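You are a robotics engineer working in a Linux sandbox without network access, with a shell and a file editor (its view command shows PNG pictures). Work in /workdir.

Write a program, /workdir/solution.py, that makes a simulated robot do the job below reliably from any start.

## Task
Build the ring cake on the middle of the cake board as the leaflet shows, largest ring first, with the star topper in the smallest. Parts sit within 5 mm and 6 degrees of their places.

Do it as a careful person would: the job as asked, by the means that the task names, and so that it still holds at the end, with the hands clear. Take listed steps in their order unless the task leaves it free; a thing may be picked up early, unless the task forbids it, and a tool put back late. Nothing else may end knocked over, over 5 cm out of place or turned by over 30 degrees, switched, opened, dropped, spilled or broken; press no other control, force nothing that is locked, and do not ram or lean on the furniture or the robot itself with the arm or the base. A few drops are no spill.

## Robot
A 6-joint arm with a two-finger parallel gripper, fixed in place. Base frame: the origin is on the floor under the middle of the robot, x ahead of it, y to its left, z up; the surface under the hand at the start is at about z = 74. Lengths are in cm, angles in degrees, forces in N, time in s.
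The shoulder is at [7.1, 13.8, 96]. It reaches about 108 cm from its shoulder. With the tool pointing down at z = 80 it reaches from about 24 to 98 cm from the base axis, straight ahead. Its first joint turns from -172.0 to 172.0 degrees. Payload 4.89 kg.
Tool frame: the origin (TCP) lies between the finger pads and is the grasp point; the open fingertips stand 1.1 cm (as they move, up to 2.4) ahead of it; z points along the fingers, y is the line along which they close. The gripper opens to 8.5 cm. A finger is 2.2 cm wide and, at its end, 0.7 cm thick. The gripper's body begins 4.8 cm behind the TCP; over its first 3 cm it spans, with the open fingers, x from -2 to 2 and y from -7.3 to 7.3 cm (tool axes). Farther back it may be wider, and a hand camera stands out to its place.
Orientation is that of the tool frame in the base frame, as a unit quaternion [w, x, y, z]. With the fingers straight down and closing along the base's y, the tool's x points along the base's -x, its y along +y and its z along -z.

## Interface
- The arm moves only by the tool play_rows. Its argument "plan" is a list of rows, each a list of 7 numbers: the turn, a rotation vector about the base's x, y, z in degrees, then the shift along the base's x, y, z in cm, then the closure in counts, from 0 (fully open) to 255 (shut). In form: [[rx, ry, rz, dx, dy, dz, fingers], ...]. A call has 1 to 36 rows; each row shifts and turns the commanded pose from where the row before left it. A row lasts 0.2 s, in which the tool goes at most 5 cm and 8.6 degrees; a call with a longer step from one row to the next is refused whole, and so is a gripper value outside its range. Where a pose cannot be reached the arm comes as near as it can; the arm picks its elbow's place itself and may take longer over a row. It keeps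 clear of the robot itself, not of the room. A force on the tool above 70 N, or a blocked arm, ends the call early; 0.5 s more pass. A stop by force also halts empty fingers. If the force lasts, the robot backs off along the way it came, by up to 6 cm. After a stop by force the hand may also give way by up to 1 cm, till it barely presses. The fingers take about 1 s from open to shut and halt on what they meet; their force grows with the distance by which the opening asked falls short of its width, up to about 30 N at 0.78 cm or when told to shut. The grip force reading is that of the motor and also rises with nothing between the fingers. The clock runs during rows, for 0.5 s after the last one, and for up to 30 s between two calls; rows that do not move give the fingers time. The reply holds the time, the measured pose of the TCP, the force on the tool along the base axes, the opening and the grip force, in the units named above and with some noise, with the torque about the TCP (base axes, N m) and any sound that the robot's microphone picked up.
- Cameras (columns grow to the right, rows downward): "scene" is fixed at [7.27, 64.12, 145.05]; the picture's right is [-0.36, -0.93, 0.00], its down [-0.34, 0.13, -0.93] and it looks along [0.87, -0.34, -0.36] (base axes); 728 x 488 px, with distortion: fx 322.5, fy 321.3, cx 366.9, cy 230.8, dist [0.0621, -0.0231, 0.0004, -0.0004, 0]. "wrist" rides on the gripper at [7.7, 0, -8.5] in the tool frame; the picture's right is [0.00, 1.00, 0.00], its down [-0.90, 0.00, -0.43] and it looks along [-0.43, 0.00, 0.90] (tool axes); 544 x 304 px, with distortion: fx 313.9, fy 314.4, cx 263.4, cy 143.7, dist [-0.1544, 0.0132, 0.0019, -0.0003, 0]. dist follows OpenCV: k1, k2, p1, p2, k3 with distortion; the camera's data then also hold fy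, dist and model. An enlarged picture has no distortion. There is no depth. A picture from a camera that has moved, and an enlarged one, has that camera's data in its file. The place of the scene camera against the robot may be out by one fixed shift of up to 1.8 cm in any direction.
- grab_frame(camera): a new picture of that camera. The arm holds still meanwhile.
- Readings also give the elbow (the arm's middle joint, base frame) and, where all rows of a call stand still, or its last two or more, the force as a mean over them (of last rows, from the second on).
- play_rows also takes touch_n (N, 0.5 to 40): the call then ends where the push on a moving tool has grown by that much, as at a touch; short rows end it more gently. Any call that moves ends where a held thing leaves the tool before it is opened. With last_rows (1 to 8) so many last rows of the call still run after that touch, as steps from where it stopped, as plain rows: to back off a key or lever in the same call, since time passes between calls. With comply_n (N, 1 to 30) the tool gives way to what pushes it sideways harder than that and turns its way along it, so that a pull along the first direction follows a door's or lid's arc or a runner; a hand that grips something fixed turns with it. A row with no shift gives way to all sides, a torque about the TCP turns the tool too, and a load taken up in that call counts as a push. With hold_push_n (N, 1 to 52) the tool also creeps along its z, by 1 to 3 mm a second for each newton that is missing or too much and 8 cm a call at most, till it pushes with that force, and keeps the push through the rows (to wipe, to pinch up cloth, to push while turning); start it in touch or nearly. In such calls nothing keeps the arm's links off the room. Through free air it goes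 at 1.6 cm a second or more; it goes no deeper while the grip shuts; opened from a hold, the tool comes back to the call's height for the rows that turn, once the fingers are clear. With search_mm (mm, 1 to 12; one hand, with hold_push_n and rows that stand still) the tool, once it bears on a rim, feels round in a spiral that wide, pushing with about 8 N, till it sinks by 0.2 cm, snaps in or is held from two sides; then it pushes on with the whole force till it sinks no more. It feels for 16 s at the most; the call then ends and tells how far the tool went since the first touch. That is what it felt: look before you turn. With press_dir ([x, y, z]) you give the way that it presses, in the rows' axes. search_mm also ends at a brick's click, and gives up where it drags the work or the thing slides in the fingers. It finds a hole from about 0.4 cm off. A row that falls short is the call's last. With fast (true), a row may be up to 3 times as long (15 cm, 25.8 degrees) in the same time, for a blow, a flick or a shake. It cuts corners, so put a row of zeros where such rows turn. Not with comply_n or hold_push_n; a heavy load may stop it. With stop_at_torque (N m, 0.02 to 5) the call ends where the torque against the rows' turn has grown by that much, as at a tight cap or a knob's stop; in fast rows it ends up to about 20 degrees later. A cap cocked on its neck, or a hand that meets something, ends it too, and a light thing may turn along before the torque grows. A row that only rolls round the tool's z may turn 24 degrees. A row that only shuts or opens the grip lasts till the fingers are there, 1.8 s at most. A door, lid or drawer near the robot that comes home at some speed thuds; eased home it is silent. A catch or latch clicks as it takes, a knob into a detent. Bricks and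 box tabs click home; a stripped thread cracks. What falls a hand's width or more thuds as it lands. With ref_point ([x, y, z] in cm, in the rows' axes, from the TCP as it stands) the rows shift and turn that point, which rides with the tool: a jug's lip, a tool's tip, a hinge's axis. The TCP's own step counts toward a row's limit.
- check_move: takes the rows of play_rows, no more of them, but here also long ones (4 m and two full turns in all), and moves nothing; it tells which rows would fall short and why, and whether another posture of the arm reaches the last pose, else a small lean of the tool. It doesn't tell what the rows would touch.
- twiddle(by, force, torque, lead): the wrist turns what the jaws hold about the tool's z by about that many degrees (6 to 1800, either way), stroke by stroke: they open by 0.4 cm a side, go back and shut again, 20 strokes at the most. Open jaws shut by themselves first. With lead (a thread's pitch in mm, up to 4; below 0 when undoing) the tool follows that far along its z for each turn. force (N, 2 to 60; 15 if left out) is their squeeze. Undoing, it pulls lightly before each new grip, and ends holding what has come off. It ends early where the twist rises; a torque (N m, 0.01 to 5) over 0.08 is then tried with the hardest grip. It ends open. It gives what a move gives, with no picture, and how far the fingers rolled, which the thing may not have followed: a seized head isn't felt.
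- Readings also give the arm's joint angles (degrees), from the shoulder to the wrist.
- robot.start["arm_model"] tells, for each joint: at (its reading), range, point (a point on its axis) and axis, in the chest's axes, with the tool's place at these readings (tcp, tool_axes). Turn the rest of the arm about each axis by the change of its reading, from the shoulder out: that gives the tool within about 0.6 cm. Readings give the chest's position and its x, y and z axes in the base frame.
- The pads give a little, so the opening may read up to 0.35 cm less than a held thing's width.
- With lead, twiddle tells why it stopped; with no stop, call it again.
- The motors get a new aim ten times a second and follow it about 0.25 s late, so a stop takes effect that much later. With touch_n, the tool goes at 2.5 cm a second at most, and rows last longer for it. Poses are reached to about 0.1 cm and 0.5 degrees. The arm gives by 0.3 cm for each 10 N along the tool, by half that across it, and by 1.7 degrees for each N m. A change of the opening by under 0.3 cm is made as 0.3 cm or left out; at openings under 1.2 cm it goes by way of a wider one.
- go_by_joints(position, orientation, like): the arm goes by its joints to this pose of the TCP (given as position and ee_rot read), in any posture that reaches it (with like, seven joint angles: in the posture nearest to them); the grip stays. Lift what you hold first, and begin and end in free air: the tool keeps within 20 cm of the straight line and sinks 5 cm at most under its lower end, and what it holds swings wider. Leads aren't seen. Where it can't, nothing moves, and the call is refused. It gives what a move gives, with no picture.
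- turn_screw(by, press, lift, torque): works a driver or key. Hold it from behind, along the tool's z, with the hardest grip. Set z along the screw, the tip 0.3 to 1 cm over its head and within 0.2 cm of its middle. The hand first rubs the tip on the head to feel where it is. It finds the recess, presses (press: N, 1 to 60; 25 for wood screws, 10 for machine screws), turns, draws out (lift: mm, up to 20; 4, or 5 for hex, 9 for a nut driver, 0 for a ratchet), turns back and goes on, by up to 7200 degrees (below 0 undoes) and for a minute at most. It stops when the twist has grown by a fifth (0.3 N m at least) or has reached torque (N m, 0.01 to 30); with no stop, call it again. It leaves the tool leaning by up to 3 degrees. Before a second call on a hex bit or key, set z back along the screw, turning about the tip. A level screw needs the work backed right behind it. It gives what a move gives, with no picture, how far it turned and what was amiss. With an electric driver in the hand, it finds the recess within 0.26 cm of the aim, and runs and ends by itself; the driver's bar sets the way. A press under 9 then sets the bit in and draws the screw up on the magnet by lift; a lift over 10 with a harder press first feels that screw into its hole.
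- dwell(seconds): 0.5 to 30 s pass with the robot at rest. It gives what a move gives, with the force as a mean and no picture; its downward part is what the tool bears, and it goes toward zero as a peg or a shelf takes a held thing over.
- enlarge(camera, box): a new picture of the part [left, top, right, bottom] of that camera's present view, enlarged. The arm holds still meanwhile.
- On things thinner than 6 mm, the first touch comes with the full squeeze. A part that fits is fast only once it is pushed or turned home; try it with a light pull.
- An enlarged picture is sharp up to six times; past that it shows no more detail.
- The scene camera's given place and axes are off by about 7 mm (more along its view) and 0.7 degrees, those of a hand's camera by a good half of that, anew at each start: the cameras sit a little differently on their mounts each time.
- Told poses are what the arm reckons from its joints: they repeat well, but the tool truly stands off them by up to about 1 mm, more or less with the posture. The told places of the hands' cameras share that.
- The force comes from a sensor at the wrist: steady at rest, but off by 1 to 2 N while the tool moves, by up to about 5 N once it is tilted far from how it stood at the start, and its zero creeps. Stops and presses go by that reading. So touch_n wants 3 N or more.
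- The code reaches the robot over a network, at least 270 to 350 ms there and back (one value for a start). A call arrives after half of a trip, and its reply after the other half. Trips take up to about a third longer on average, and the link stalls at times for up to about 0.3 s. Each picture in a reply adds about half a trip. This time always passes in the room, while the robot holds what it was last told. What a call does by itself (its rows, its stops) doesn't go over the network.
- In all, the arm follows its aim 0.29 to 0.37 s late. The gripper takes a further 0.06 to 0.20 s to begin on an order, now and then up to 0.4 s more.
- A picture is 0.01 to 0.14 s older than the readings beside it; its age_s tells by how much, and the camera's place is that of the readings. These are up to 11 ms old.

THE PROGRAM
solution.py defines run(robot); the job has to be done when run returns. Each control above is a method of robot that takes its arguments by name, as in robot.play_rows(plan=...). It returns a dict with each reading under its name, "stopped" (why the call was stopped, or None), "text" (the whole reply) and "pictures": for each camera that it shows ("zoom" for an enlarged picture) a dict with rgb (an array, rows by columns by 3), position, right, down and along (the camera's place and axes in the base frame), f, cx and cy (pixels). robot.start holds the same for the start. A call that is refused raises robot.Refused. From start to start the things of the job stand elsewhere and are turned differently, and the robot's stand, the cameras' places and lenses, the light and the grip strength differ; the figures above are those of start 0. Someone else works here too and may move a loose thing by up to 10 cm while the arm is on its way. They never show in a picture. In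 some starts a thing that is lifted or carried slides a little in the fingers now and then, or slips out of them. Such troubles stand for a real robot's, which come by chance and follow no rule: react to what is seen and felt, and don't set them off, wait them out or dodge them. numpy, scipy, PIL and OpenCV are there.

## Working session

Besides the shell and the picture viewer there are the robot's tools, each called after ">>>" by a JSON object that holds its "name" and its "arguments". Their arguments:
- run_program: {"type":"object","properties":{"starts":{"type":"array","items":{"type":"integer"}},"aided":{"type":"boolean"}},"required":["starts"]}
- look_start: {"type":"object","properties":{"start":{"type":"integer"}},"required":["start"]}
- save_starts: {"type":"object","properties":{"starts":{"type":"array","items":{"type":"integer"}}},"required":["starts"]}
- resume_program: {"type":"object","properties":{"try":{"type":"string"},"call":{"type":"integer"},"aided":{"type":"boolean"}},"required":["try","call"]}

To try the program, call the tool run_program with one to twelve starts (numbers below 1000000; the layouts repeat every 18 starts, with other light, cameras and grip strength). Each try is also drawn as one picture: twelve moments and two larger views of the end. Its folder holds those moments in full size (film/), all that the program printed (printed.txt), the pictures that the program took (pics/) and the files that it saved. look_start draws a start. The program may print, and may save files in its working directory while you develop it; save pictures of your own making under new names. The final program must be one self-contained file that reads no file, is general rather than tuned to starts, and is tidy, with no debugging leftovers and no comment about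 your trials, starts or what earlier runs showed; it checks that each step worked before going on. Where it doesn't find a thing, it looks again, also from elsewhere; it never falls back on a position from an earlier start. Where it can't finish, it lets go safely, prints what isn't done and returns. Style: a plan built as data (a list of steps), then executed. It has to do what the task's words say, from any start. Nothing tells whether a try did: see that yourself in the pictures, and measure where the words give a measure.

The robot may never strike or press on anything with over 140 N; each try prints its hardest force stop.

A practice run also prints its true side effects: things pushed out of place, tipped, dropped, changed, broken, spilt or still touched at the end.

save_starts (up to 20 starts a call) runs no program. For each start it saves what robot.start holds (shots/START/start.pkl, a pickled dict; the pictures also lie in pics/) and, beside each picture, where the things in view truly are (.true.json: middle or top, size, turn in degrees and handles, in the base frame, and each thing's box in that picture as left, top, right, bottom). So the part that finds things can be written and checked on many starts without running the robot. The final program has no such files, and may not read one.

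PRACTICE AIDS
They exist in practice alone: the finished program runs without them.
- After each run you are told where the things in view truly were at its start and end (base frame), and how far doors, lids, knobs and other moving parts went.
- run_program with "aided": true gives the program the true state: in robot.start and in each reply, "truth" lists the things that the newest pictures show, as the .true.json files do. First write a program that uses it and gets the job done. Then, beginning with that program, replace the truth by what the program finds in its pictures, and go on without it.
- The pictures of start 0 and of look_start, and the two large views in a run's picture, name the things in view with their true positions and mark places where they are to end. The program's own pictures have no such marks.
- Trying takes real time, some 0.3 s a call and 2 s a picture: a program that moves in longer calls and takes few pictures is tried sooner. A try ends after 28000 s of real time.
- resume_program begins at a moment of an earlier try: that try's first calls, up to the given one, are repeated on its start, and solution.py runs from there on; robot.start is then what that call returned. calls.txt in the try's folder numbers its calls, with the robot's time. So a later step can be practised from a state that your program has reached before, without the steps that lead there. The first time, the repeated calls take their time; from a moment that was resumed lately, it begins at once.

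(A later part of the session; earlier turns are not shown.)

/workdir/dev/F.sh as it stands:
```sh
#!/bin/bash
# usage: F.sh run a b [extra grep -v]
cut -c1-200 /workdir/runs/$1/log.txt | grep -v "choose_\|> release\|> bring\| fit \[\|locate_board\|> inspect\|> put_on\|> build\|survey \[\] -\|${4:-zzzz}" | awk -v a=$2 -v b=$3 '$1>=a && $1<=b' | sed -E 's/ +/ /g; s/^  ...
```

>>> {"name": "run_program", "arguments": {"starts": [19,20,21,22,26,28,23,24], "aided": true}}

```text
start 19: the program ran to its end; ended at 1682 s after 889 calls; force stops 0; side effects: none; picture: runs/023_start19/film.png
truly, at the start (base frame, cm): cake board middle [90.0, -18.0, 74.6], turned -90.0 degrees; almond ring middle [99.0, 0.6, 74.7], turned 176.0 degrees; almond ring middle [94.8, -37.5, 74.7], turned 29.0 degrees; almond ring middle [77.0, -33.7, 74.7], turned 94.0 degrees; almond ring middle [82.4, -1.5, 74.7], turned 96.0 degrees; almond ring middle [75.1, -20.0, 74.7], turned 96.0 degrees; almond ring middle [87.3, 12.8, 74.7], turned 6.0 degrees; almond ring middle [70.9, -7.6, 74.7], turned -166.0 degrees; star topper middle [76.0, -47.5, 78.0], turned -157.0 degrees
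truly, at the end (base frame, cm): cake board middle [90.0, -17.9, 74.6], turned -90.0 degrees; almond ring middle [90.3, -17.7, 75.9], turned 164.0 degrees; almond ring middle [90.3, -17.7, 77.5], turned 105.0 degrees; almond ring middle [90.2, -18.0, 78.9], turned 110.0 degrees; almond ring middle [90.0, -17.8, 80.4], turned 96.0 degrees; almond ring middle [90.1, -17.9, 81.9], turned 96.0 degrees; almond ring middle [90.0, -17.8, 83.4], turned 6.0 degrees; almond ring middle [90.0, -17.8, 84.9], turned -162.0 degrees; star topper middle [90.0, -17.7, 88.5], turned 90.0 degrees; topper rest middle [84.5, -45.2, 74.8], turned 0.0 degrees
truly, parts that move: brown carton back wall turns from 90 (shut) to 0 (open) degrees: 178 at the start, 178 to 178 on the way, 178 at the end; brown carton right wall turns from 90 (shut) to 0 (open) degrees: 2 at the start, 2 to 2 on the way, 2 at the end; brown carton right bottom flap turns from 90 (shut) to 0 (open) degrees: -0 at the start, -0 to -0 on the way, -0 at the end; brown carton back bottom flap turns from 90 (shut) to 0 (open) degrees: 0 at the start, 0 to 0 on the way, 0 at the end; brown carton back top flap turns from 90 (shut) to 0 (open) degrees: 0 at the start, 0 to 0 on the way, 0 at the end
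The ring cake is built.
takes 16 ['INJ1', 'put_on_cake[1]@124:injected slip', 'play@296:stopped in row 9: the held thing left th', 'play@365:stopped in row 5: the held thing left th', 'INJ2', 'put_on_cake[2]@488:injected slip', 'play@562:stopped in row 8: the held thing left th', 'INJ2', 'bring_near[2]@632:injected slip'] 1586s

start 20: the program ran to its end; ended at 1225 s after 638 calls; force stops 0; side effects: none; picture: runs/023_start20/film.png
truly, at the start (base frame, cm): cake board middle [85.0, -13.0, 74.6], turned -90.0 degrees; almond ring middle [92.8, 6.7, 74.7], turned -9.0 degrees; almond ring middle [90.2, -35.8, 74.7], turned 3.0 degrees; almond ring middle [73.0, -30.5, 74.7], turned 62.0 degrees; almond ring middle [76.4, 4.7, 74.7], turned 114.0 degrees; almond ring middle [68.0, -16.0, 74.7], turned 124.0 degrees; almond ring middle [71.5, 17.4, 74.7], turned -88.0 degrees; almond ring middle [65.2, -3.8, 74.7], turned 177.0 degrees; star topper middle [78.5, -47.5, 78.0], turned 168.0 degrees; topper rest middle [79.5, -40.2, 74.8], turned 0.0 degrees
truly, at the end (base frame, cm): cake board middle [85.0, -13.0, 74.6], turned -90.0 degrees; almond ring middle [85.2, -13.0, 75.9], turned -10.0 degrees; almond ring middle [85.1, -12.9, 77.4], turned 4.0 degrees; almond ring middle [85.1, -13.0, 78.9], turned 62.0 degrees; almond ring middle [85.0, -12.9, 80.4], turned 115.0 degrees; almond ring middle [85.1, -12.9, 81.9], turned 151.0 degrees; almond ring middle [85.1, -13.0, 83.4], turned -89.0 degrees; almond ring middle [85.1, -12.9, 84.9], turned 177.0 degrees; star topper middle [85.1, -12.9, 88.5], turned 89.0 degrees; topper rest middle [79.5, -40.2, 74.8], turned 0.0 degrees
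truly, parts that move: brown carton right wall turns from 90 (shut) to 0 (open) degrees: 2 at the start, 2 to 2 on the way, 2 at the end; brown carton back bottom flap turns from 90 (shut) to 0 (open) degrees: 0 at the start, 0 to 0 on the way, 0 at the end; brown carton back wall turns from 90 (shut) to 0 (open) degrees: 178 at the start, 178 to 178 on the way, 178 at the end; brown carton back top flap turns from 90 (shut) to 0 (open) degrees: 0 at the start, 0 to 0 on the way, 0 at the end; brown carton right bottom flap turns from 90 (shut) to 0 (open) degrees: -0 at the start, -0 to -0 on the way, -0 at the end
The ring cake is built.
takes 14 ['INJ4', 'put_on_cake[4]@215:injected slip', 'INJ4', 'bring_near[4]@269:injected slip', 'INJ4', 'take[4]@324:injected slip', 'INJ4', 'bring_near[4]@378:injected slip', 'check_part[5]@454:the part is not where it was', 'play@506:stopped in row 5: the held thing left th'] 1169s

start 21: the program ran to its end; ended at 1521 s after 840 calls; force stops 1, the hardest at 70 N; side effects: none; picture: runs/023_start21/film.png
truly, at the start (base frame, cm): cake board middle [40.3, -58.7, 74.6], turned -135.0 degrees; almond ring middle [61.4, -50.3, 74.7], turned -50.0 degrees; almond ring middle [31.5, -80.0, 74.7], turned -28.0 degrees; almond ring middle [19.0, -62.2, 74.7], turned 23.0 degrees; almond ring middle [44.8, -38.8, 74.7], turned 51.0 degrees; almond ring middle [26.2, -48.8, 74.7], turned 79.0 degrees; almond ring middle [53.5, -32.0, 74.7], turned 53.0 degrees; almond ring middle [32.4, -37.5, 74.7], turned 139.0 degrees; star topper middle [9.8, -77.7, 78.0], turned 178.0 degrees; topper rest middle [17.2, -74.0, 74.8], turned -45.0 degrees
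truly, at the end (base frame, cm): cake board middle [40.2, -58.7, 74.6], turned -135.0 degrees; almond ring middle [40.3, -58.7, 75.9], turned -90.0 degrees; almond ring middle [40.4, -58.6, 77.4], turned -30.0 degrees; almond ring middle [40.3, -58.8, 78.9], turned 0.0 degrees; almond ring middle [40.2, -58.7, 80.4], turned 49.0 degrees; almond ring middle [40.2, -58.7, 81.9], turned 80.0 degrees; almond ring middle [40.2, -58.6, 83.4], turned 53.0 degrees; almond ring middle [40.2, -58.6, 84.9], turned 138.0 degrees; star topper middle [40.2, -58.5, 88.5], turned -134.0 degrees; topper rest middle [17.2, -74.0, 74.8], turned -45.0 degrees
truly, parts that move: brown carton right bottom flap turns from 90 (shut) to 0 (open) degrees: -0 at the start, -0 to -0 on the way, -0 at the end; brown carton back wall turns from 90 (shut) to 0 (open) degrees: 178 at the start, 178 to 178 on the way, 178 at the end; brown carton back bottom flap turns from 90 (shut) to 0 (open) degrees: 0 at the start, 0 to 0 on the way, 0 at the end; brown carton back top flap turns from 90 (shut) to 0 (open) degrees: 0 at the start, 0 to 0 on the way, 0 at the end; brown carton right wall turns from 90 (shut) to 0 (open) degrees: 2 at the start, 2 to 2 on the way, 2 at the end; brown carton right top flap turns from 90 (shut) to 0 (open) degrees: -0 at the start, -0 to -0 on the way, -0 at the end
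The ring cake is built.
takes 15 ['INJ0', 'put_on_cake[0]@84:injected slip', 'INJ1', 'put_on_cake[1]@209:injected slip', 'INJ1', 'take[1]@284:injected slip', 'INJ2', 'put_on_cake[2]@477:injected slip', 'play@590:stopped in row 6: the held thing left th', 'play@776:stopped in row 8: the held thing left th'] 1447s

start 22: the program ran to its end; ended at 1289 s after 740 calls; force stops 0; side effects: none; picture: runs/023_start22/film.png
truly, at the start (base frame, cm): cake board middle [70.0, -8.0, 74.6], turned -90.0 degrees; almond ring middle [73.5, 12.7, 74.7], turned -7.0 degrees; almond ring middle [74.1, -27.7, 74.7], turned 33.0 degrees; almond ring middle [58.0, -25.5, 74.7], turned 62.0 degrees; almond ring middle [58.5, 10.6, 74.7], turned 93.0 degrees; almond ring middle [53.0, -11.0, 74.7], turned 124.0 degrees; almond ring middle [60.0, 22.2, 74.7], turned -172.0 degrees; almond ring middle [55.4, 0.2, 74.7], turned -144.0 degrees; star topper middle [67.1, -41.9, 78.0], turned -161.0 degrees; topper rest middle [64.5, -35.2, 74.8], turned 0.0 degrees
truly, at the end (base frame, cm): cake board middle [70.0, -8.0, 74.6], turned -90.0 degrees; almond ring middle [70.1, -8.0, 75.9], turned -7.0 degrees; almond ring middle [70.0, -8.0, 77.4], turned 33.0 degrees; almond ring middle [70.0, -8.0, 78.9], turned 61.0 degrees; almond ring middle [70.1, -8.0, 80.4], turned 93.0 degrees; almond ring middle [70.0, -8.0, 81.9], turned 121.0 degrees; almond ring middle [68.4, -1.9, 78.5], turned -169.0 degrees; almond ring middle [55.4, 0.2, 74.7], turned -144.0 degrees; star topper middle [67.1, -41.9, 78.0], turned -161.0 degrees; leaflet middle [95.3, -2.5, 87.3], turned -95.0 degrees
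truly, parts that move: brown carton back top flap turns from 90 (shut) to 0 (open) degrees: 0 at the start, 0 to 0 on the way, 0 at the end; brown carton back wall turns from 90 (shut) to 0 (open) degrees: 178 at the start, 178 to 178 on the way, 178 at the end; brown carton back bottom flap turns from 90 (shut) to 0 (open) degrees: 0 at the start, 0 to 0 on the way, 0 at the end; brown carton right wall turns from 90 (shut) to 0 (open) degrees: 2 at the start, 2 to 2 on the way, 2 at the end; brown carton right top flap turns from 90 (shut) to 0 (open) degrees: -0 at the start, -0 to -0 on the way, -0 at the end
Could not stack ring 6: the part is not to be seen. Not done: stack ring 6; stack ring 7; set the star topper; take the hand away.
takes 6 ['INJ5', 'put_on_cake[5]@256:injected slip', 'build[5]@305:the part is not to be seen', 'build[5]@353:the part is not to be seen', 'build[5]@417:the part is not to be seen', 'build[5]@465:the part is not to be seen', 'build[5]@513:the part is not to be seen', 'build[5]@561:the part is not to be seen', 'build[5]@625:the part is not to be seen', 'build[5]@689:the part is not to be seen', 'build[5]@737:the part is not to be seen'] 1241s

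start 26: the program ran to its end; ended at 1666 s after 871 calls; force stops 0; side effects: none; picture: runs/023_start26/film.png
truly, at the start (base frame, cm): cake board middle [77.9, -22.2, 74.6], turned -86.0 degrees; almond ring middle [79.7, -4.7, 74.7], turned 0.0 degrees; almond ring middle [82.0, -43.1, 74.7], turned -8.0 degrees; almond ring middle [63.0, -40.5, 74.7], turned 62.0 degrees; almond ring middle [59.5, -7.1, 74.7], turned 92.0 degrees; almond ring middle [58.0, -26.0, 74.7], turned 124.0 degrees; almond ring middle [61.8, 5.0, 74.7], turned 139.0 degrees; almond ring middle [54.9, -16.4, 74.7], turned -178.0 degrees; star topper middle [62.3, -58.2, 78.0], turned -94.0 degrees; red tape gun middle [70.4, 20.0, 76.9], turned 0.0 degrees; brown carton right bottom flap middle [59.8, 39.0, 74.4], turned to -0.0 degrees (shut 90.0, open 0.0); brown carton back bottom flap middle [59.4, 42.5, 75.1], turned to 0.0 degrees (shut 90.0, open 0.0); brown carton right wall middle [68.0, 39.0, 74.4], turned to 2.0 degrees (shut 90.0, open 0.0); brown carton back wall middle [68.0, 42.5, 75.1], turned to 178.0 degrees (shut 90.0, open 0.0); brown carton back top flap middle [76.6, 42.5, 75.1], turned to 0.0 degrees (shut 90.0, open 0.0)
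truly, at the end (base frame, cm): cake board middle [77.9, -22.2, 74.6], turned -86.0 degrees; almond ring middle [77.8, -22.1, 75.9], turned 3.0 degrees; almond ring middle [78.0, -22.1, 77.4], turned 26.0 degrees; almond ring middle [78.0, -22.2, 78.9], turned 48.0 degrees; almond ring middle [78.0, -22.2, 80.4], turned 93.0 degrees; almond ring middle [77.8, -22.1, 81.9], turned 128.0 degrees; almond ring middle [78.0, -22.1, 83.4], turned 140.0 degrees; almond ring middle [77.9, -22.1, 84.9], turned 173.0 degrees; star topper middle [78.0, -22.1, 88.5], turned -90.0 degrees; topper rest middle [69.5, -50.2, 74.8], turned 0.0 degrees
truly, parts that move: brown carton right bottom flap turns from 90 (shut) to 0 (open) degrees: -0 at the start, -0 to -0 on the way, -0 at the end; brown carton back bottom flap turns from 90 (shut) to 0 (open) degrees: 0 at the start, 0 to 0 on the way, 0 at the end; brown carton right wall turns from 90 (shut) to 0 (open) degrees: 2 at the start, 2 to 2 on the way, 2 at the end; brown carton back wall turns from 90 (shut) to 0 (open) degrees: 178 at the start, 178 to 178 on the way, 178 at the end; brown carton back top flap turns from 90 (shut) to 0 (open) degrees: 0 at the start, 0 to 0 on the way, 0 at the end; brown carton right top flap turns from 90 (shut) to 0 (open) degrees: -0 at the start, -0 to -0 on the way, -0 at the end
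The ring cake is built.
takes 17 ['INJ0', 'put_on_cake[0]@69:injected slip', 'INJ1', 'put_on_cake[1]@167:injected slip', 'INJ1', 'take[1]@246:injected slip', 'INJ2', 'put_on_cake[2]@403:injected slip', 'play@567:stopped in row 5: the held thing left th', 'play@735:stopped in row 6: the held thing left th'] 1573s

start 28: the program ran to its end; ended at 1761 s after 988 calls; force stops 0; side effects: none; picture: runs/023_start28/film.png
truly, at the start (base frame, cm): cake board middle [40.3, -65.7, 74.6], turned -135.0 degrees; almond ring middle [61.0, -53.4, 74.7], turned -39.0 degrees; almond ring middle [29.6, -81.5, 74.7], turned -21.0 degrees; almond ring middle [18.0, -67.1, 74.7], turned 29.0 degrees; almond ring middle [40.2, -42.5, 74.7], turned 50.0 degrees; almond ring middle [26.2, -55.9, 74.7], turned 79.0 degrees; almond ring middle [51.7, -36.0, 74.7], turned -76.0 degrees; almond ring middle [34.6, -50.8, 74.7], turned 133.0 degrees; star topper middle [15.4, -89.0, 78.0], turned 49.0 degrees; red tape gun middle [67.5, -32.0, 76.9], turned -45.0 degrees; brown carton right bottom flap middle [73.4, -11.1, 74.4], turned to -0.0 degrees (shut 90.0, open 0.0); brown carton back bottom flap middle [75.6, -8.4, 75.1], turned to 0.0 degrees (shut 90.0, open 0.0); brown carton right wall middle [79.2, -17.0, 74.4], turned to 2.0 degrees (shut 90.0, open 0.0); brown carton back wall middle [81.7, -14.5, 75.1], turned to 178.0 degrees (shut 90.0, open 0.0)
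truly, at the end (base frame, cm): cake board middle [44.8, -71.2, 74.6], turned -135.0 degrees; almond ring middle [44.7, -71.2, 75.9], turned -39.0 degrees; almond ring middle [44.8, -71.2, 77.4], turned 2.0 degrees; almond ring middle [44.7, -71.3, 78.9], turned 29.0 degrees; almond ring middle [44.9, -71.2, 80.4], turned 29.0 degrees; almond ring middle [44.9, -71.2, 81.9], turned 76.0 degrees; almond ring middle [44.8, -71.2, 83.4], turned -77.0 degrees; almond ring middle [44.8, -71.2, 84.9], turned 134.0 degrees; star topper middle [44.8, -71.1, 88.5], turned 46.0 degrees; topper rest middle [17.2, -81.1, 74.8], turned -45.0 degrees
truly, parts that move: brown carton right bottom flap turns from 90 (shut) to 0 (open) degrees: -0 at the start, -0 to -0 on the way, -0 at the end; brown carton back bottom flap turns from 90 (shut) to 0 (open) degrees: 0 at the start, 0 to 0 on the way, 0 at the end; brown carton right wall turns from 90 (shut) to 0 (open) degrees: 2 at the start, 2 to 2 on the way, 2 at the end; brown carton back wall turns from 90 (shut) to 0 (open) degrees: 178 at the start, 178 to 178 on the way, 178 at the end; brown carton right top flap turns from 90 (shut) to 0 (open) degrees: -0 at the start, -0 to -0 on the way, -0 at the end; brown carton back top flap turns from 90 (shut) to 0 (open) degrees: 0 at the start, 0 to 0 on the way, 0 at the end
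The ring cake is built.
takes 17 ['calibrate@22:the board was not seen to stay in place', 'INJ1', 'put_on_cake[1]@126:injected slip', 'play@194:stopped in row 11: the held thing left t', 'INJ3', 'put_on_cake[3]@495:injected slip', 'INJ3', 'take[3]@588:injected slip', 'INJ3', 'take[3]@658:injected slip'] 1691s

start 23: the program ran to its end; ended at 1165 s after 643 calls; force stops 0; side effects: none; picture: runs/023_start23/film.png
truly, at the start (base frame, cm): cake board middle [75.0, -18.0, 74.6], turned -90.0 degrees; almond ring middle [79.4, 2.8, 74.7], turned -8.0 degrees; almond ring middle [81.2, -36.4, 74.7], turned 40.0 degrees; almond ring middle [63.0, -35.5, 74.7], turned 62.0 degrees; almond ring middle [63.0, -1.5, 74.7], turned 93.0 degrees; almond ring middle [58.0, -21.0, 74.7], turned 124.0 degrees; almond ring middle [59.2, 9.2, 74.7], turned 136.0 degrees; almond ring middle [57.2, -11.2, 74.7], turned -167.0 degrees; star topper middle [69.3, -53.0, 78.0], turned 38.0 degrees; red tape gun middle [70.4, 25.0, 76.9], turned 0.0 degrees; brown carton right bottom flap middle [59.8, 44.0, 74.4], turned to -0.0 degrees (shut 90.0, open 0.0); brown carton back bottom flap middle [59.4, 47.5, 75.1], turned to 0.0 degrees (shut 90.0, open 0.0); brown carton right wall middle [68.0, 44.0, 74.4], turned to 2.0 degrees (shut 90.0, open 0.0)
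truly, at the end (base frame, cm): cake board middle [75.0, -18.0, 74.6], turned -90.0 degrees; almond ring middle [75.2, -17.9, 75.9], turned -8.0 degrees; almond ring middle [75.0, -17.9, 77.4], turned 55.0 degrees; almond ring middle [75.0, -17.9, 78.9], turned 61.0 degrees; almond ring middle [75.0, -18.0, 80.4], turned 92.0 degrees; almond ring middle [75.1, -18.0, 81.9], turned 124.0 degrees; almond ring middle [75.1, -18.0, 83.4], turned 136.0 degrees; almond ring middle [75.0, -18.0, 84.9], turned -167.0 degrees; star topper middle [74.9, -18.0, 88.5], turned 90.0 degrees; topper rest middle [69.5, -45.2, 74.8], turned 0.0 degrees
truly, parts that move: brown carton right bottom flap turns from 90 (shut) to 0 (open) degrees: -0 at the start, -0 to -0 on the way, -0 at the end; brown carton back bottom flap turns from 90 (shut) to 0 (open) degrees: 0 at the start, 0 to 0 on the way, 0 at the end; brown carton right wall turns from 90 (shut) to 0 (open) degrees: 2 at the start, 2 to 2 on the way, 2 at the end; brown carton back wall turns from 90 (shut) to 0 (open) degrees: 178 at the start, 178 to 178 on the way, 178 at the end; brown carton back top flap turns from 90 (shut) to 0 (open) degrees: 0 at the start, 0 to 0 on the way, 0 at the end
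The ring cake is built.
takes 13 ['INJ1', 'put_on_cake[1]@109:injected slip', 'INJ1', 'take[1]@178:injected slip', 'INJ1', 'take[1]@265:injected slip', 'INJ1', 'put_on_cake[1]@333:injected slip'] 1128s

start 24: the program ran to its end; ended at 809 s after 437 calls; force stops 0; side effects: none; picture: runs/023_start24/film.png
truly, at the start (base frame, cm): cake board middle [79.1, -11.9, 74.6], turned -88.0 degrees; almond ring middle [83.8, 10.6, 74.7], turned 1.0 degrees; almond ring middle [83.5, -31.5, 74.7], turned 31.0 degrees; almond ring middle [68.0, -30.5, 74.7], turned 62.0 degrees; almond ring middle [65.4, 4.9, 74.7], turned 89.0 degrees; almond ring middle [63.0, -16.0, 74.7], turned 124.0 degrees; almond ring middle [65.0, 16.0, 74.7], turned 88.0 degrees; almond ring middle [65.5, -5.4, 74.7], turned -161.0 degrees; star topper middle [66.2, -45.6, 78.0], turned -71.0 degrees; topper rest middle [74.5, -40.2, 74.8], turned 0.0 degrees
truly, at the end (base frame, cm): cake board middle [79.1, -11.9, 74.6], turned -88.0 degrees; almond ring middle [79.1, -11.9, 75.9], turned 1.0 degrees; almond ring middle [79.1, -11.8, 77.4], turned 30.0 degrees; almond ring middle [79.2, -11.9, 78.9], turned 61.0 degrees; almond ring middle [79.2, -12.0, 80.4], turned 89.0 degrees; almond ring middle [79.2, -11.9, 81.9], turned 103.0 degrees; almond ring middle [79.2, -11.8, 83.4], turned 89.0 degrees; almond ring middle [79.3, -11.9, 84.9], turned -161.0 degrees; star topper middle [79.3, -12.0, 88.5], turned -90.0 degrees
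truly, parts that move: brown carton back bottom flap turns from 90 (shut) to 0 (open) degrees: 0 at the start, 0 to 0 on the way, 0 at the end; brown carton back wall turns from 90 (shut) to 0 (open) degrees: 178 at the start, 178 to 178 on the way, 178 at the end; brown carton right wall turns from 90 (shut) to 0 (open) degrees: 2 at the start, 2 to 2 on the way, 2 at the end; brown carton right bottom flap turns from 90 (shut) to 0 (open) degrees: -0 at the start, -0 to -0 on the way, -0 at the end; brown carton back top flap turns from 90 (shut) to 0 (open) degrees: 0 at the start, 0 to 0 on the way, 0 at the end
The ring cake is built.
takes 10 ['INJ4', 'put_on_cake[4]@216:injected slip', 'INJ7', 'put_on_cake[7]@375:injected slip'] 810s
```

```bash
cd /workdir && grep -n '!!' runs/023_*/log.txt | cut -c1-220 | grep -v "held thing" | head -30; echo; dev/F.sh 023_start22 250 480 | head -60
```

```text
runs/023_start21/log.txt:450:440   799       !! stopped in row 1: the force on the tool passed its limit at 70 N (the readings are from after the stop); the commanded pose is now the measured one None []
runs/023_start26/log.txt:549:480   931       !! None None ['out of reach, approached as far as the arm can']
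runs/023_start26/log.txt:550:482   933       !! None None ['out of reach, approached as far as the arm can']
runs/023_start26/log.txt:551:484   934       !! None None ['out of reach, approached as far as the arm can']

250 pinch [2.3, 3] (1.76, 2.07, 6.9)
251 truth 5 [60.1, 22.3, 77.3] yaw -173.0 tilt 0
252 truth 5 [65.8, 5.1, 77.3] yaw -173.0 tilt 0
253 measure_held True ((5, P([-0. 2.17 2.11] y15 t0.3)), P([65.8 5.04 77.23] y-0 t0.1), 7.9)
254 truth 5 [69.0, -4.7, 84.7] yaw -173.0 tilt 0
255 truth 5 [68.8, -4.2, 82.9] yaw -171.0 tilt 38
256 truth 5 [68.8, -3.9, 82.8] yaw -173.0 tilt 36
256 INJECT 5 d 3.4
256 MISHAP in put_on_cake: injected slip
256 > let_go []
257 truth 5 [68.8, -3.7, 82.1] yaw -172.0 tilt 56
258 truth 5 [68.4, -1.9, 78.5] yaw -169.0 tilt 65
260 > survey []
272 measure [6] -> (P([55.52 0.24 74.71] y0 t0.1), 0.26) 
272 > search [7, 15]
282 measure [7, 1.0] -> (P([ 67.18 -41.89 77.95] y22 t0.1), 0.68) 
282 > search [5, 15]
298 measure [5, 1.0] -> (P([68.47 -1.95 78.48] y-178 t61.0), 0.18) 
305 inspect_cake None 0:0.06 1:0.09 2:0.12 3:0.07 4:0.09 doubt []
305 MISHAP in build: the part is not to be seen
305 > let_go []
308 > survey []
320 measure [6] -> (P([55.53 0.23 74.71] y0 t0.1), 0.26) 
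320 > search [7, -15]
330 measure [7, 1.0] -> (P([ 67.2 -41.92 77.96] y20 t0.2), 0.77) 
330 > search [5, -15]
346 measure [5, 1.0] -> (P([68.41 -1.93 78.4 ] y-178 t64.6), 0.19) 
353 inspect_cake None 0:0.06 1:0.10 2:0.09 3:0.05 4:0.11 doubt []
353 MISHAP in build: the part is not to be seen
353 > let_go []
356 > survey []
368 measure [6] -> (P([55.54 0.2 74.77] y0 t12.5), 0.38) 
368 > search [7, 0]
378 measure [7, 1.0] -> (P([ 67.17 -41.9 77.95] y-158 t0.1), 0.75) 
378 > search [6, 0]
394 measure [6, 1.0] -> (P([55.48 0.24 74.7 ] y20 t0.0), 0.49) 
394 > search [5, 0]
410 measure [5, 1.0] -> (P([68.4 -1.93 78.5 ] y179 t60.5), 0.18) 
417 inspect_cake None 0:0.06 1:0.11 2:0.10 3:0.07 4:0.13 doubt []
417 MISHAP in build: the part is not to be seen
417 > let_go []
420 > survey []
432 measure [6] -> (P([55.49 0.27 74.71] y0 t0.1), 0.27) 
432 > search [7, 0]
442 measure [7, 1.0] -> (P([ 67.18 -41.9 77.96] y-158 t0.1), 0.75) 
442 > search [5, 0]
458 measure [5, 1.0] -> (P([68.47 -1.87 78.38] y-160 t64.0), 0.18) 
465 inspect_cake None 0:0.08 1:0.07 2:0.10 3:0.06 4:0.08 doubt []
465 MISHAP in build: the part is not to be seen
465 > let_go []
468 > survey []
480 measure [6] -> (P([55.48 0.28 74.71] y0 t0.1), 0.30) 
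480 > search [7, 0]
```

```bash
cd /workdir && grep "inspect_cake \[\] ->\|MISHAP\|INJECT" runs/023_start19/log.txt | cut -c1-150 | sed -E 's/ +/ /g'
```

```text
 44 90 inspect_cake [] -> None doubt []
 87 176 inspect_cake [] -> None 0:0.05 doubt []
124 249 INJECT 1 d 11.0
124 249 MISHAP in put_on_cake: injected slip
173 338 inspect_cake [] -> None 0:0.06 1:11.79 doubt [0]
241 467 inspect_cake [] -> None 0:0.93 doubt []
275 532 inspect_cake [] -> None 0:0.18 doubt []
296 575 MISHAP in play: stopped in row 9: the held thing left the tool; the commanded pose is now the measured one
345 661 inspect_cake [] -> None 0:0.19 doubt []
365 699 MISHAP in play: stopped in row 5: the held thing left the tool; the commanded pose is now the measured one
414 787 inspect_cake [] -> None 0:0.15 doubt []
460 874 inspect_cake [] -> None 0:0.19 1:0.06 doubt []
488 927 INJECT 2 d 8.7
488 927 MISHAP in put_on_cake: injected slip
537 1011 inspect_cake [] -> None 0:0.17 1:0.06 2:9.33 doubt []
562 1064 MISHAP in play: stopped in row 8: the held thing left the tool; the commanded pose is now the measured one
611 1150 inspect_cake [] -> None 0:0.20 1:0.16 2:12.00 doubt []
632 1194 INJECT 2 d 13.2
632 1194 MISHAP in bring_near: injected slip
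681 1278 inspect_cake [] -> None 0:0.30 1:0.24 2:12.15 doubt []
719 1353 inspect_cake [] -> None 0:0.30 1:0.24 2:0.20 doubt []
755 1420 inspect_cake [] -> None 0:0.29 1:0.24 2:0.17 3:0.11 doubt []
790 1485 inspect_cake [] -> None 0:0.30 1:0.25 2:0.18 3:0.09 4:0.06 doubt []
826 1555 inspect_cake [] -> None 0:0.30 1:0.26 2:0.17 3:0.11 4:0.05 5:0.06 doubt []
860 1618 inspect_cake [] -> None 0:0.29 1:0.24 2:0.19 3:0.09 4:0.07 5:0.05 6:0.12 doubt []
887 1676 inspect_cake [] -> None 0:0.34 1:0.24 2:0.19 3:0.09 4:0.07 5:0.05 6:0.16 7:0.21 doubt []
```

```bash
cd /workdir && dev/F.sh 023_start21 395 480 | head -70; dev/F.sh 023_start26 470 500
```

```text
400 inspect_cake None 0:0.18 doubt []
400 > take [1, 2.5]
430 truth 1 [29.8, -74.7, 74.8] yaw -30.0 tilt 0
430 pinch [2.0, 7] (0.87, 1.48, 11.7)
431 truth 1 [29.8, -74.7, 77.2] yaw -30.0 tilt 0
432 truth 1 [31.3, -72.4, 77.2] yaw -30.0 tilt 0
433 measure_held True ((1, P([0.06 4.92 2.1 ] y-75 t0.1)), P([ 31.19 -72.39 77.19] y0 t0.1), 11.7)
434 truth 1 [40.3, -58.7, 78.7] yaw -30.0 tilt 0
435 truth 1 [40.3, -58.8, 78.7] yaw -30.0 tilt 0
436 truth 1 [40.3, -58.7, 78.9] yaw -30.0 tilt 0
437 truth 1 [40.3, -58.7, 78.7] yaw -30.0 tilt 1
438 truth 1 [40.3, -58.7, 77.5] yaw -30.0 tilt 0
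438 lower [P([ 40.24 -58.68 77.43] y0 t0.0), 1.3] (P([ 40.23 -58.7 77.46] y-0 t0.5), 12.4)
440 !! stopped in row 1: the force on the tool passed its limit at 70 N (the readings are from after the stop)
440 truth cake board [40.2, -58.7, 74.6] yaw -135.0 tilt 0
440 truth 0 [40.3, -58.7, 75.9] yaw -90.0 tilt 0
440 truth 1 [40.4, -58.6, 77.5] yaw -31.0 tilt 1
442 truth 1 [40.4, -58.6, 77.4] yaw -30.0 tilt 0
450 measure [1, 1.0] -> (P([ 40.24 -58.54 77.4 ] y-0 t0.6), 0.44) 
450 inspect_cake None 0:0.23 1:0.19 doubt []
450 > take [2, 2.5]
471 truth 2 [18.9, -62.2, 74.7] yaw 22.0 tilt 0
471 pinch [2.05, 6] (1.46, 1.81, 7.2)
472 truth 2 [18.9, -62.2, 77.2] yaw 21.0 tilt 0
473 truth 2 [24.7, -61.2, 77.2] yaw 21.0 tilt 0
474 truth 2 [24.6, -61.2, 77.2] yaw 21.0 tilt 0
474 measure_held True ((2, P([ 0.11 -4.33 2.18] y-75 t0.1)), P([ 24.59 -61.17 77.12] y-0 t0.2), 6.9)
475 truth 2 [28.1, -60.7, 80.4] yaw 21.0 tilt 0
476 truth 2 [28.1, -60.6, 75.4] yaw 21.0 tilt 8
477 INJECT 2 d 12.3
477 MISHAP in put_on_cake: injected slip
477 > let_go []
470 truth 2 [74.0, -27.0, 77.7] yaw 64.0 tilt 37
471 truth 2 [74.1, -26.9, 77.8] yaw 67.0 tilt 38
471 pinch [2.05, 6] (1.46, 1.68, 7.6)
472 truth 2 [74.1, -26.9, 80.3] yaw 67.0 tilt 39
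472 > park []
473 truth 2 [67.4, -36.6, 77.4] yaw 48.0 tilt 10
474 truth 2 [67.5, -36.6, 77.3] yaw 48.0 tilt 11
474 measure_held True ((2, P([-0.65 -4.16 2.71] y70 t43.0)), P([ 67.24 -36.48 77.35] y-59 t13.3), 5.4)
475 truth 2 [67.2, -36.9, 77.4] yaw 49.0 tilt 7
476 truth 2 [67.2, -36.9, 74.7] yaw 49.0 tilt 0
476 lower [P([ 66.82 -36.78 74.67] y-60 t0.0), 3.0] (P([ 66.81 -36.83 74.64] y-60 t0.2), 3.9)
479 > survey []
480 !! None None ['out of reach, approached as far as the arm can']
482 !! None None ['out of reach, approached as far as the arm can']
484 !! None None ['out of reach, approached as far as the arm can']
491 measure [4] -> (P([ 57.87 -25.85 74.68] y0 t0.0), 0.59) 
491 measure [6] -> (P([ 54.75 -16.18 74.67] y-0 t0.1), 0.33) 
491 measure [2] -> (P([ 67.1 -36.83 74.68] y-0 t0.0), 0.56) 
491 measure [3] -> (P([59.35 -6.91 74.67] y0 t0.1), 0.55) 
491 measure [5] -> (P([61.57 5.29 74.66] y0 t0.2), 0.39) 
491 > search [7, 15]
```

```bash
cd /workdir/dev && cat v3.py; python v3.py 023_start21 402-443
```

```text
import sys,pickle
s,calls=pickle.load(open(f'/workdir/runs/{sys.argv[1]}/calls.pkl','rb'))
for r in sys.argv[2:]:
    a,b=map(int,r.split('-'))
    for i in range(a,min(b,len(calls))+1):
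        n,k,r=calls[i-1]
        if 'position' in r: print(i,n,len(k.get('plan',[])),k.get('touch_n',''),'ask %.2f'%(8.53*(1-k['plan'][-1][6]/255)) if 'plan' in k else '',r['position'],r['ft_force'],r['wrist_torque'],r['opening'],r['grasp_force'],(r['stopped'] or '')[:60])
402 play_rows 19  ask 3.60 [24.97, -76.01, 79.91] [0.9, -0.6, -0.1] [0.11, 0.09, 0.03] 3.56 0.0 
404 play_rows 1  ask 3.60 [24.96, -76.02, 79.9] [0.9, -0.5, -0.1] [0.09, 0.11, 0.02] 3.56 0.0 
405 play_rows 16 3.0 ask 3.60 [24.93, -76.02, 76.82] [1.2, -0.3, 0.4] [0.04, 0.18, 0.0] 3.56 0.0 
407 play_rows 1  ask 2.36 [24.93, -76.02, 76.83] [0.9, -0.4, 0.2] [0.07, 0.14, 0.0] 2.37 0.0 
408 play_rows 1  ask 2.00 [24.93, -76.02, 76.83] [0.6, -0.2, 0.4] [0.04, 0.11, 0.0] 1.96 0.0 
409 play_rows 1  ask 2.31 [24.93, -76.02, 76.83] [0.9, 0.0, 0.5] [0.01, 0.13, 0.0] 2.28 0.0 
410 play_rows 1  ask 1.95 [24.93, -76.02, 76.83] [0.9, 0.0, 0.6] [0.01, 0.15, 0.01] 1.96 0.2 
411 play_rows 1  ask 2.26 [24.93, -76.02, 76.83] [0.8, 0.0, 0.4] [0.02, 0.12, 0.0] 2.28 0.1 
412 play_rows 1  ask 1.90 [24.94, -76.02, 76.83] [0.9, 0.0, 0.5] [0.01, 0.13, -0.01] 1.88 0.0 
413 play_rows 1  ask 2.21 [24.94, -76.03, 76.84] [0.9, -0.2, 0.6] [0.04, 0.14, 0.0] 2.16 0.2 
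414 play_rows 1  ask 1.85 [24.94, -76.03, 76.84] [0.8, -0.2, 0.7] [0.04, 0.12, 0.0] 1.88 0.1 
415 play_rows 1  ask 2.16 [24.94, -76.03, 76.84] [1.0, -0.1, 0.5] [0.02, 0.15, 0.0] 2.16 0.0 
416 play_rows 1  ask 1.80 [24.94, -76.03, 76.84] [0.8, 0.0, 0.6] [0.01, 0.11, -0.01] 1.76 0.1 
417 play_rows 1  ask 2.11 [24.94, -76.03, 76.84] [0.7, -0.1, 0.6] [0.03, 0.12, -0.01] 2.09 0.0 
418 play_rows 1  ask 1.75 [24.94, -76.03, 76.84] [0.8, -0.2, 0.4] [0.05, 0.13, 0.01] 1.76 0.1 
419 play_rows 1  ask 2.06 [24.94, -76.03, 76.84] [1.1, -0.1, 0.6] [0.02, 0.16, 0.0] 2.09 0.0 
420 play_rows 1  ask 1.70 [24.94, -76.03, 76.84] [0.8, -0.3, 0.7] [0.05, 0.12, 0.0] 1.68 0.0 
421 play_rows 1  ask 2.01 [24.94, -76.03, 76.84] [0.8, -0.4, 0.4] [0.07, 0.13, 0.01] 1.96 0.0 
422 play_rows 1  ask 1.65 [24.94, -76.03, 76.84] [1.2, -0.1, 0.5] [0.02, 0.17, -0.01] 1.68 0.0 
423 play_rows 1  ask 1.96 [24.94, -76.03, 76.84] [0.9, -0.3, 0.6] [0.05, 0.14, -0.02] 1.96 0.0 
424 play_rows 1  ask 1.60 [24.93, -76.03, 76.84] [0.7, -0.3, 0.8] [0.03, 0.11, 0.01] 1.55 0.0 
425 play_rows 1  ask 1.91 [24.94, -76.03, 76.84] [1.0, -0.4, 0.6] [0.07, 0.14, 0.0] 1.88 0.0 
426 play_rows 1  ask 1.55 [24.94, -76.03, 76.84] [1.0, -0.2, 0.6] [0.04, 0.16, 0.0] 1.55 0.0 
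427 play_rows 1  ask 1.86 [24.94, -76.03, 76.84] [1.1, 0.0, 0.5] [0.0, 0.17, 0.0] 1.88 0.1 
428 play_rows 1  ask 1.50 [24.94, -76.03, 76.8] [1.1, -0.3, 2.3] [-0.01, 0.18, 0.03] 1.53 1.2 
429 play_rows 1  ask 1.19 [24.94, -76.03, 76.8] [0.9, -0.2, 0.3] [0.04, 0.16, 0.02] 1.53 5.5 
430 play_rows 1  ask 0.88 [24.94, -76.03, 76.8] [0.9, -0.2, 0.9] [0.04, 0.12, 0.04] 1.48 11.7 
431 play_rows 5  ask 0.88 [24.93, -76.01, 79.3] [0.8, 0.3, -1.1] [-0.04, 0.15, -0.01] 1.48 11.4 
432 play_rows 4  ask 0.88 [26.45, -73.72, 79.29] [1.1, -0.2, -0.4] [0.03, 0.18, -0.01] 1.48 11.7 
434 play_rows 13  ask 0.88 [35.51, -60.06, 80.8] [1.3, -0.4, -0.2] [0.05, 0.22, 0.0] 1.48 12.3 
436 play_rows 1  ask 0.88 [35.51, -59.99, 80.95] [1.4, 0.0, -0.2] [-0.02, 0.18, 0.01] 1.48 11.6 
437 play_rows 1  ask 0.88 [35.5, -59.98, 80.84] [1.1, 0.3, -0.6] [-0.03, 0.19, 0.01] 1.48 11.2 
438 play_rows 13 3.0 ask 0.88 [35.49, -60.0, 79.58] [0.7, 0.4, 0.0] [-0.02, 0.08, 0.0] 1.48 12.4 
439 play_rows 1  ask 1.21 [35.48, -60.0, 79.57] [0.4, -0.2, 0.7] [0.05, 0.07, 0.01] 1.48 5.3 
440 play_rows 1  ask 1.54 [35.57, -59.95, 79.54] [0.9, 0.1, 0.2] [0.0, 0.13, 0.0] 1.55 0.3 stopped in row 1: the force on the tool passed its limit at 
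441 play_rows 1  ask 1.54 [35.58, -59.95, 79.58] [0.9, 0.2, 0.3] [-0.02, 0.17, 0.0] 1.55 0.4 
442 play_rows 1  ask 2.35 [35.58, -59.95, 79.58] [0.8, -0.1, 0.4] [0.02, 0.12, -0.01] 2.37 0.0 
443 play_rows 3  ask 2.35 [35.6, -59.91, 82.64] [1.0, 0.4, 0.3] [-0.06, 0.15, 0.0] 2.37 0.1 
```

```bash
cd /workdir && grep -h "pinch \[" runs/023_start21/log.txt | sed -E 's/ +/ /g; s/([0-9]\.[0-9]{2})[0-9]+/\1/g'; for k in 8 7 6 5 4 3 1; do echo "force $k: $(grep -h "pinch \[.*, $k\] " runs/02[03]_*/log.txt | sed -E 's/.*None \(([0-9.]{4})[0-9]*, ([0-9.]+), ([0-9.]+)\).*/\2:\3/; s/.*None \(([0-9.]+), ([0-9.]+), ([0-9.]+)\).*/\2:\3/' | sort | tr '\n' ' ')"; done; ls runs/023_start21; cat runs/023_start21/printed.txt | head
```

```text
 78 150 pinch [2.0, 8] -> None (1.17, 1.72, 11.2)
156 291 pinch [2.0, 8] -> None (0.85, 1.44, 12.7)
203 375 pinch [2.0, 7] -> None (1.21, 1.55, 7.1)
281 512 pinch [2.0, 7] -> None (1.31, 1.68, 7.3)
362 652 pinch [2.0, 7] -> None (1.18, 1.48, 7.3)
430 781 pinch [2.0, 7] -> None (0.87, 1.48, 11.7)
471 853 pinch [2.05, 6] -> None (1.46, 1.81, 7.2)
553 997 pinch [2.05, 6] -> None (1.26, 1.55, 6.6)
586 1056 pinch [2.05, 5] -> None (1.53, 1.83, 6.7)
642 1155 pinch [2.05, 5] -> None (1.51, 1.83, 6.3)
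678 1218 pinch [2.1, 4] -> None (1.59, 1.92, 6.5)
714 1282 pinch [2.3, 3] -> None (1.76, 2.09, 6.9)
748 1343 pinch [5.35, 1] -> None (5.17, 5.19, 1.2)
force 8: 1.44:12.7 1.44:8.9 1.56:12.9 1.59:10.8 1.59:13.2 1.61:16.7 1.65:9.5 1.66:9.8 1.67:16.2 1.67:9.9 1.69:15.3 1.72:11.2 1.72:8.0 1.72:9.9 1.76:11.7 1.76:12.9 1.76:14.5 1.76:8.4 1.79:8.5 1.8:10.5 1.8:10.9 
force 7: 1.44:10.7 1.44:12.3 1.47:10.0 1.48:11.7 1.48:13.3 1.48:7.3 1.48:9.4 1.51:12.7 1.51:14.9 1.51:8.1 1.55:7.1 1.56:10.0 1.57:7.0 1.58:8.0 1.61:15.7 1.63:11.2 1.63:9.7 1.64:13.5 1.65:15.6 1.67:16.3 1.68:7.3 1.71:11.4 1.73:12.1 1.75:20.5 1.76:10.2 1.76:12.4 1.76:12.5 1.76:12.9 1.76:21.3 1.76:8.0 1.76:9.6 1.77:14.8 1.8:11.1 1.8:7.9 1.8:9.1 
force 6: 1.55:6.6 1.61:11.4 1.61:9.9 1.63:10.8 1.68:10.6 1.68:6.5 1.68:7.6 1.71:16.0 1.73:11.9 1.73:13.1 1.76:15.2 1.78:15.9 1.79:11.8 1.81:7.2 1.83:6.7 1.84:8.5 1.84:9.2 1.85:10.8 1.85:12.4 1.8:15.4 1.8:8.9 1.8:9.0 1.8:9.6 
force 5: 1.61:12.7 1.61:8.6 1.65:9.6 1.75:16.6 1.76:8.9 1.79:10.5 1.79:14.4 1.81:10.8 1.82:9.2 1.83:10.2 1.83:12.8 1.83:6.3 1.83:6.7 1.84:7.1 1.84:7.4 1.84:8.0 1.85:11.4 1.85:15.1 1.85:9.5 1.8:12.8 1.8:8.5 1.8:9.1 1.8:9.9 
force 4: 1.84:12.4 1.84:8.6 1.84:9.1 1.85:11.1 1.85:11.9 1.85:15.9 1.85:16.5 1.86:12.2 1.87:14.6 1.87:6.5 1.87:6.8 1.87:7.1 1.87:8.0 1.87:8.0 1.87:9.3 1.89:10.4 1.89:12.8 1.89:8.7 1.8:12.8 1.91:10.6 1.92:6.0 1.92:6.5 
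force 3: 1.91:8.3 1.93:15.9 1.94:11.9 1.94:9.1 1.95:7.9 2.02:6.6 2.03:10.3 2.07:6.9 2.08:11.0 2.08:12.4 2.08:14.9 2.08:9.8 2.09:12.1 2.09:16.0 2.09:6.9 2.09:9.5 2.0:10.8 2.0:12.1 
force 1: 5.12:1.5 5.13:1.5 5.13:2.3 5.15:1.2 5.15:1.5 5.15:2.2 5.17:1.3 5.18:1.8 5.19:1.2 5.25:1.6 5.25:1.6 5.25:2.1 5.25:2.1 5.25:2.2 5.28:1.2 5.28:1.2 5.28:1.3 5.2:1.4 5.2:1.8 5.2:2.1 5.33:1.2 
calls.pkl
calls.txt
film
film.png
log.txt
pics
printed.txt
solution.py
The ring cake is built.
takes 15 ['INJ0', 'put_on_cake[0]@84:injected slip', 'INJ1', 'put_on_cake[1]@209:injected slip', 'INJ1', 'take[1]@284:injected slip', 'INJ2', 'put_on_cake[2]@477:injected slip', 'play@590:stopped in row 6: the held thing left th', 'play@776:stopped in row 8: the held thing left th'] 1447s
```

```bash
cd /workdir && head -50 dev/exp2.py; echo ......; head -40 dev/exp3.py; ls runs | head -40 | tr '\n' ' '
```

```text
def _run(robot):
    arm = Arm(robot)
    def T(r): return {(int(np.argmin([abs(d - max(t['size'])) for d in _DS])) if t['name'] == 'almond ring' else t['name']): t for t in r.get('truth') or []}
    tr = T(robot.start)
    b = Baker(robot); b.arm = arm
    b.find_board(); b.calibrate(); print('k', round(b.stiffness))
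    def tryplay(f, *a):
        try: f(*a)
        except Mishap as e: _log('   mishap %s' % str(e)[:50])
    def creep(aim, force):
        rec = []
        for _ in range(16):
            tryplay(arm.set_opening, aim + 0.36, aim); rec.append((round(aim, 2), arm.opening, arm.squeeze))
            if arm.squeeze > force: break
            aim -= 0.05 if arm.squeeze > 0.6 else 0.07
        return rec
    def carry(g):
        rec = []
        tryplay(arm.shift, 4.0 * UP, 0.6); rec.append((arm.opening, arm.squeeze))
        p = arm.pose
        tryplay(arm.follow, [Pose(p.at + (-3, 3, 3), about('z', 30) * p.turn), p], 2.0); rec.append((arm.opening, arm.squeeze))
        b.look()
        tryplay(arm.follow, [g], 0.4)
        return rec
    def where(size):
        b.look(); c = np.array(_R.truth[size]['centre']); c[2] = b.table + 0.75
        return c
    for size, w, side, modes in ((6, 5.2, 0, 'AAAA'), (5, 2.2, 1, 'WW'), (6, 5.2, 0, 'BBB'), (5, 6.5, 0, 'AAABB')):
        c = np.array(tr[size]['centre']); c[2] = b.table + 0.75
        yaw = bearing(c - arm.shoulder)
        op = w + (1.6 if not side else 0.9)
        arm.set_opening(op)
        def G(c): return Pose(c, about('z', yaw)) * Pose((0, side * 2.15, TIP_GAP - 0.75), DOWN).backed(fingertip_reach(w))
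        b.travel(G(c).backed(3))
        for mode in modes:
            g = G(where(size)); arm.follow([g.backed(3)], 1); arm.follow([g], 0.5)
            if mode == 'A': rec = creep(w + 0.2, 3.0)
            if mode == 'W': rec = creep(w + 0.1, 5.0)
            if mode == 'B':
                rec = creep(w + 0.2, 1.0); tryplay(arm.set_opening, arm.asked - 0.31); rec.append((round(arm.asked, 2), arm.opening, arm.squeeze))
            _log('size %d %s %s carry %s' % (size, mode, rec, carry(g)))
            tryplay(arm.set_opening, op); arm.shift(3 * UP)
        b.look()
        arm.shift(5 * UP)
......

def _run(robot):
    arm = Arm(robot)
    def T(r): return {(int(np.argmin([abs(d - max(t['size'])) for d in _DS])) if t['name'] == 'almond ring' else t['name']): t for t in r.get('truth') or []}
    tr = T(robot.start)
    b = Baker(robot); b.arm = arm
    arm.set_opening(0.0); k = 1.2 * arm.squeeze; print('k', round(k))
    def do(f, *a):
        try: f(*a); s = ''
        except Mishap as e: s = '!'
        return '%s%.2f/%.1f' % (s, arm.opening, arm.squeeze)
    def order(*openings):
        rows = []
        for arm.asked in openings: rows.append(arm.row())
        arm.play(rows)
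    for size, w in ((6, 5.25), (5, 6.62)):
        c = np.array(tr[size]['centre']); c[2] = 74.75
        arm.set_opening(w + 1.5)
        g = Pose(c, about('z', bearing(c - arm.shoulder))) * Pose((0, 0, 0.22 - 0.75), DOWN).backed(fingertip_reach(w))
        b.travel(g.backed(3)); arm.follow([g], 0.5)
        for n in range(10):
            rec = [do(order, w + 0.5, w + 0.1), do(order, w - 0.045 * w - 8 / k), do(arm.shift, 1.0 * UP, 0.3), do(arm.follow, [g], 0.3)]
            order(w + 1.0)
            _log('size %d %s' % (size, ' '.join(rec)))
        arm.shift(8 * UP)
002_start1 003_start5 004_start5 005_start5 006_start0 006_start10 006_start14 006_start16 006_start6 006_start9 007_start14 008_start14 009_start14 010_start14 011_start0 011_start1 011_start10 011_start14 012_start1 012_start14 013_start0 013_start1 013_start10 013_start19 014_start1 014_start10 014_start19 015_start1 015_start10 016_start1 017_start1 018_start0 018_start1 018_start11 018_start14 018_start3 018_start7 019_start1 019_start11 019_start14 
```

```bash
cd /workdir && ls runs | head -3; ls dev/*.py | head -0; for d in runs/001* runs/002_start1 runs/003_start5 runs/004_start5 runs/005_start5; do echo "== $d"; head -c 900 $d/printed.txt; done; grep -n -i "dent\|spoil" -r runs/*/printed.txt runs/*/calls.txt dev/*.py | head
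```

```text
002_start1
003_start5
004_start5
== runs/001*
== runs/002_start1
== runs/003_start5
['zoom'] {'position': array([ 41.49, -49.02, 128.09]), 'right': array([ 0.5484, -0.8362,  0.    ]), 'down': array([-0.6114, -0.4009, -0.6823]), 'along': array([ 0.5706,  0.3741, -0.7311]), 'f': 760.4, 'cx': 138.2, 'cy': 427.8, 'age_s': 0.035, 'rgb': (485, 728, 3)}
['zoom'] {'position': array([ 41.49, -49.02, 128.09]), 'right': array([ 0.5484, -0.8362,  0.    ]), 'down': array([-0.6114, -0.4009, -0.6823]), 'along': array([ 0.5706,  0.3741, -0.7311]), 'f': 1639.9, 'cx': 172.2, 'cy': 552.1, 'age_s': 0.024, 'rgb': (485, 728, 3)}
['zoom'] {'position': array([ 41.49, -49.02, 128.09]), 'right': array([ 0.5484, -0.8362,  0.    ]), 'down': array([-0.6114, -0.4009, -0.6823]), 'along': array([ 0.5706,  0.3741, -0.7311]), 'f': 1566.1, 'cx': -205.9, 'cy': 366.9, 'age_s': 0.032, 'rgb': (485, 728, 3)}
['zoom'] {'position': array([ 41.49, -49.02, 128.09]), 'right': array([ 0.5484, -0.8362,  0.    ]), 'd== runs/004_start5
<class 'list'> [{'name': 'cake board', 'centre': [75.0, -18.0, 74.6], 'size': [17.0, 17.0, 1.2], 'yaw': -90.0, 'tilt': 0, 'foot_top_z': [74.0, 75.2]}, {'name': 'almond ring', 'centre': [79.4, 2.8, 74.7], 'size': [13.2, 13.2, 1.5], 'yaw': -8.0, 'tilt': 0, 'foot_top_z': [74.0, 75.5]}, {'name': 'almond ring', 'centre': [81.2, -36.4, 74.7], 'size': [11.9, 11.9, 1.5], 'yaw': 40.0, 'tilt': 0, 'foot_top_z': [74.0, 75.5]}]
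go [ 70 -45 100] | t 2.8 [70.08, -45.02, 99.95] [0.0, -0.001, 1.0, 0.0] F [-0.2, 0.2, -0.5] [-0.05, -0.04, -0.03] op 8.53 0.1 None []
go [ 70 -45 100] | t 4.0 [69.96, -45.05, 100.09] [0.001, -0.001, 1.0, -0.001] F [0.2, 0.6, -0.3] [-0.11, 0.04, -0.02] op 8.53 0.0 None []
go [ 55 -45  85] | t 6.2 [54.98, -44.99, 85.0] [0.001, 0.004, 1.0, 0.004] F [0.1, 0.3, -0.2] [-0.05, 0.02, -0.01] op 8.53 0.0 None []
grip 0 | t 7.4 [55.01, -44.96, 84.98] [0.0, 0.004, 1.0, 0.004] F [0.3, 0.7,== runs/005_start5
go [ 57. -18. 108.] | t 1.2 [57.09, -18.04, 107.97] [0.0, -0.001, 1.0, -0.001] F [-0.6, 0.4, -0.6] [-0.07, -0.09, -0.01] op 8.53 0.1 None []
go [ 57. -36. 108.] | t 3.9 [56.86, -35.95, 108.06] [0.001, -0.001, 1.0, -0.001] F [0.3, 0.4, -0.4] [-0.09, 0.06, -0.02] op 8.53 0.1 None []
go [ 57.   0. 108.] | t 8.0 [57.1, -0.15, 107.98] [-0.001, 0.0, 1.0, 0.003] F [-0.1, 0.6, 0.2] [-0.11, -0.04, -0.02] op 8.53 0.0 None []
go [ 75. -18.  98.] | t 12.6 [75.04, -17.91, 97.93] [-0.001, -0.641, 0.767, 0.0] F [0.2, 0.7, -0.2] [-0.14, 0.01, -0.01] op 8.53 0.0 None []
go [ 75. -18.  98.] | t 18.2 [75.0, -17.85, 97.95] [-0.001, 0.643, 0.765, -0.003] F [0.2, 0.3, -0.3] [-0.08, 0.02, -0.03] op 8.53 0.1 None []
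go [ 70. -18.  90.] | t 21.9 [70.09, -17.95, 90.03] [0.001, 0.001, 1.0, -0.001] F [0.1, 0.6, 0.2] [-0.09, 0.02, -0.02] op 8.53 0.0 None []
go [ 70.09 -17.95  84.  ] | t 24.4 [70.08, -18.01, 84.0] [-dev/core.py:43:LEVEL = Rotation.identity()
dev/core_v1.py:36:LEVEL = Rotation.identity()
dev/t2.py:20:        oth=[(np.r_[B[:2],75.95+1.5*j],Rotation.identity(),RING_RADII[j]) for j in range(k)] if tag in('over','top','topz') else []
dev/t2.py:21:        c,tl,cov,bias=fit_ring([v],RING_RADII[k],C+np.r_[rng.uniform(-.3,.3,2),0],Rotation.identity(),[1,1,.5,5,5] if held else [2,2,.02,.2,.2],others=oth); n+=1
dev/t3.py:5:M=[]; I=Rotation.identity()
dev/t4.py:4:DS=[13.2,11.9,10.6,9.3,8.0,6.7,5.4]; I=Rotation.identity()
dev/t5.py:4:DS=[13.2,11.9,10.6,9.3,8.0,6.7,5.4]; I=Rotation.identity()
dev/t6.py:4:DS=[13.2,11.9,10.6,9.3,8.0,6.7,5.4]; I=Rotation.identity()
dev/t6b.py:4:DS=[13.2,11.9,10.6,9.3,8.0,6.7,5.4]; I=Rotation.identity()head: cannot open 'runs/001*/printed.txt' for reading: No such file or directory
head: cannot open 'runs/002_start1/printed.txt' for reading: No such file or directory
```

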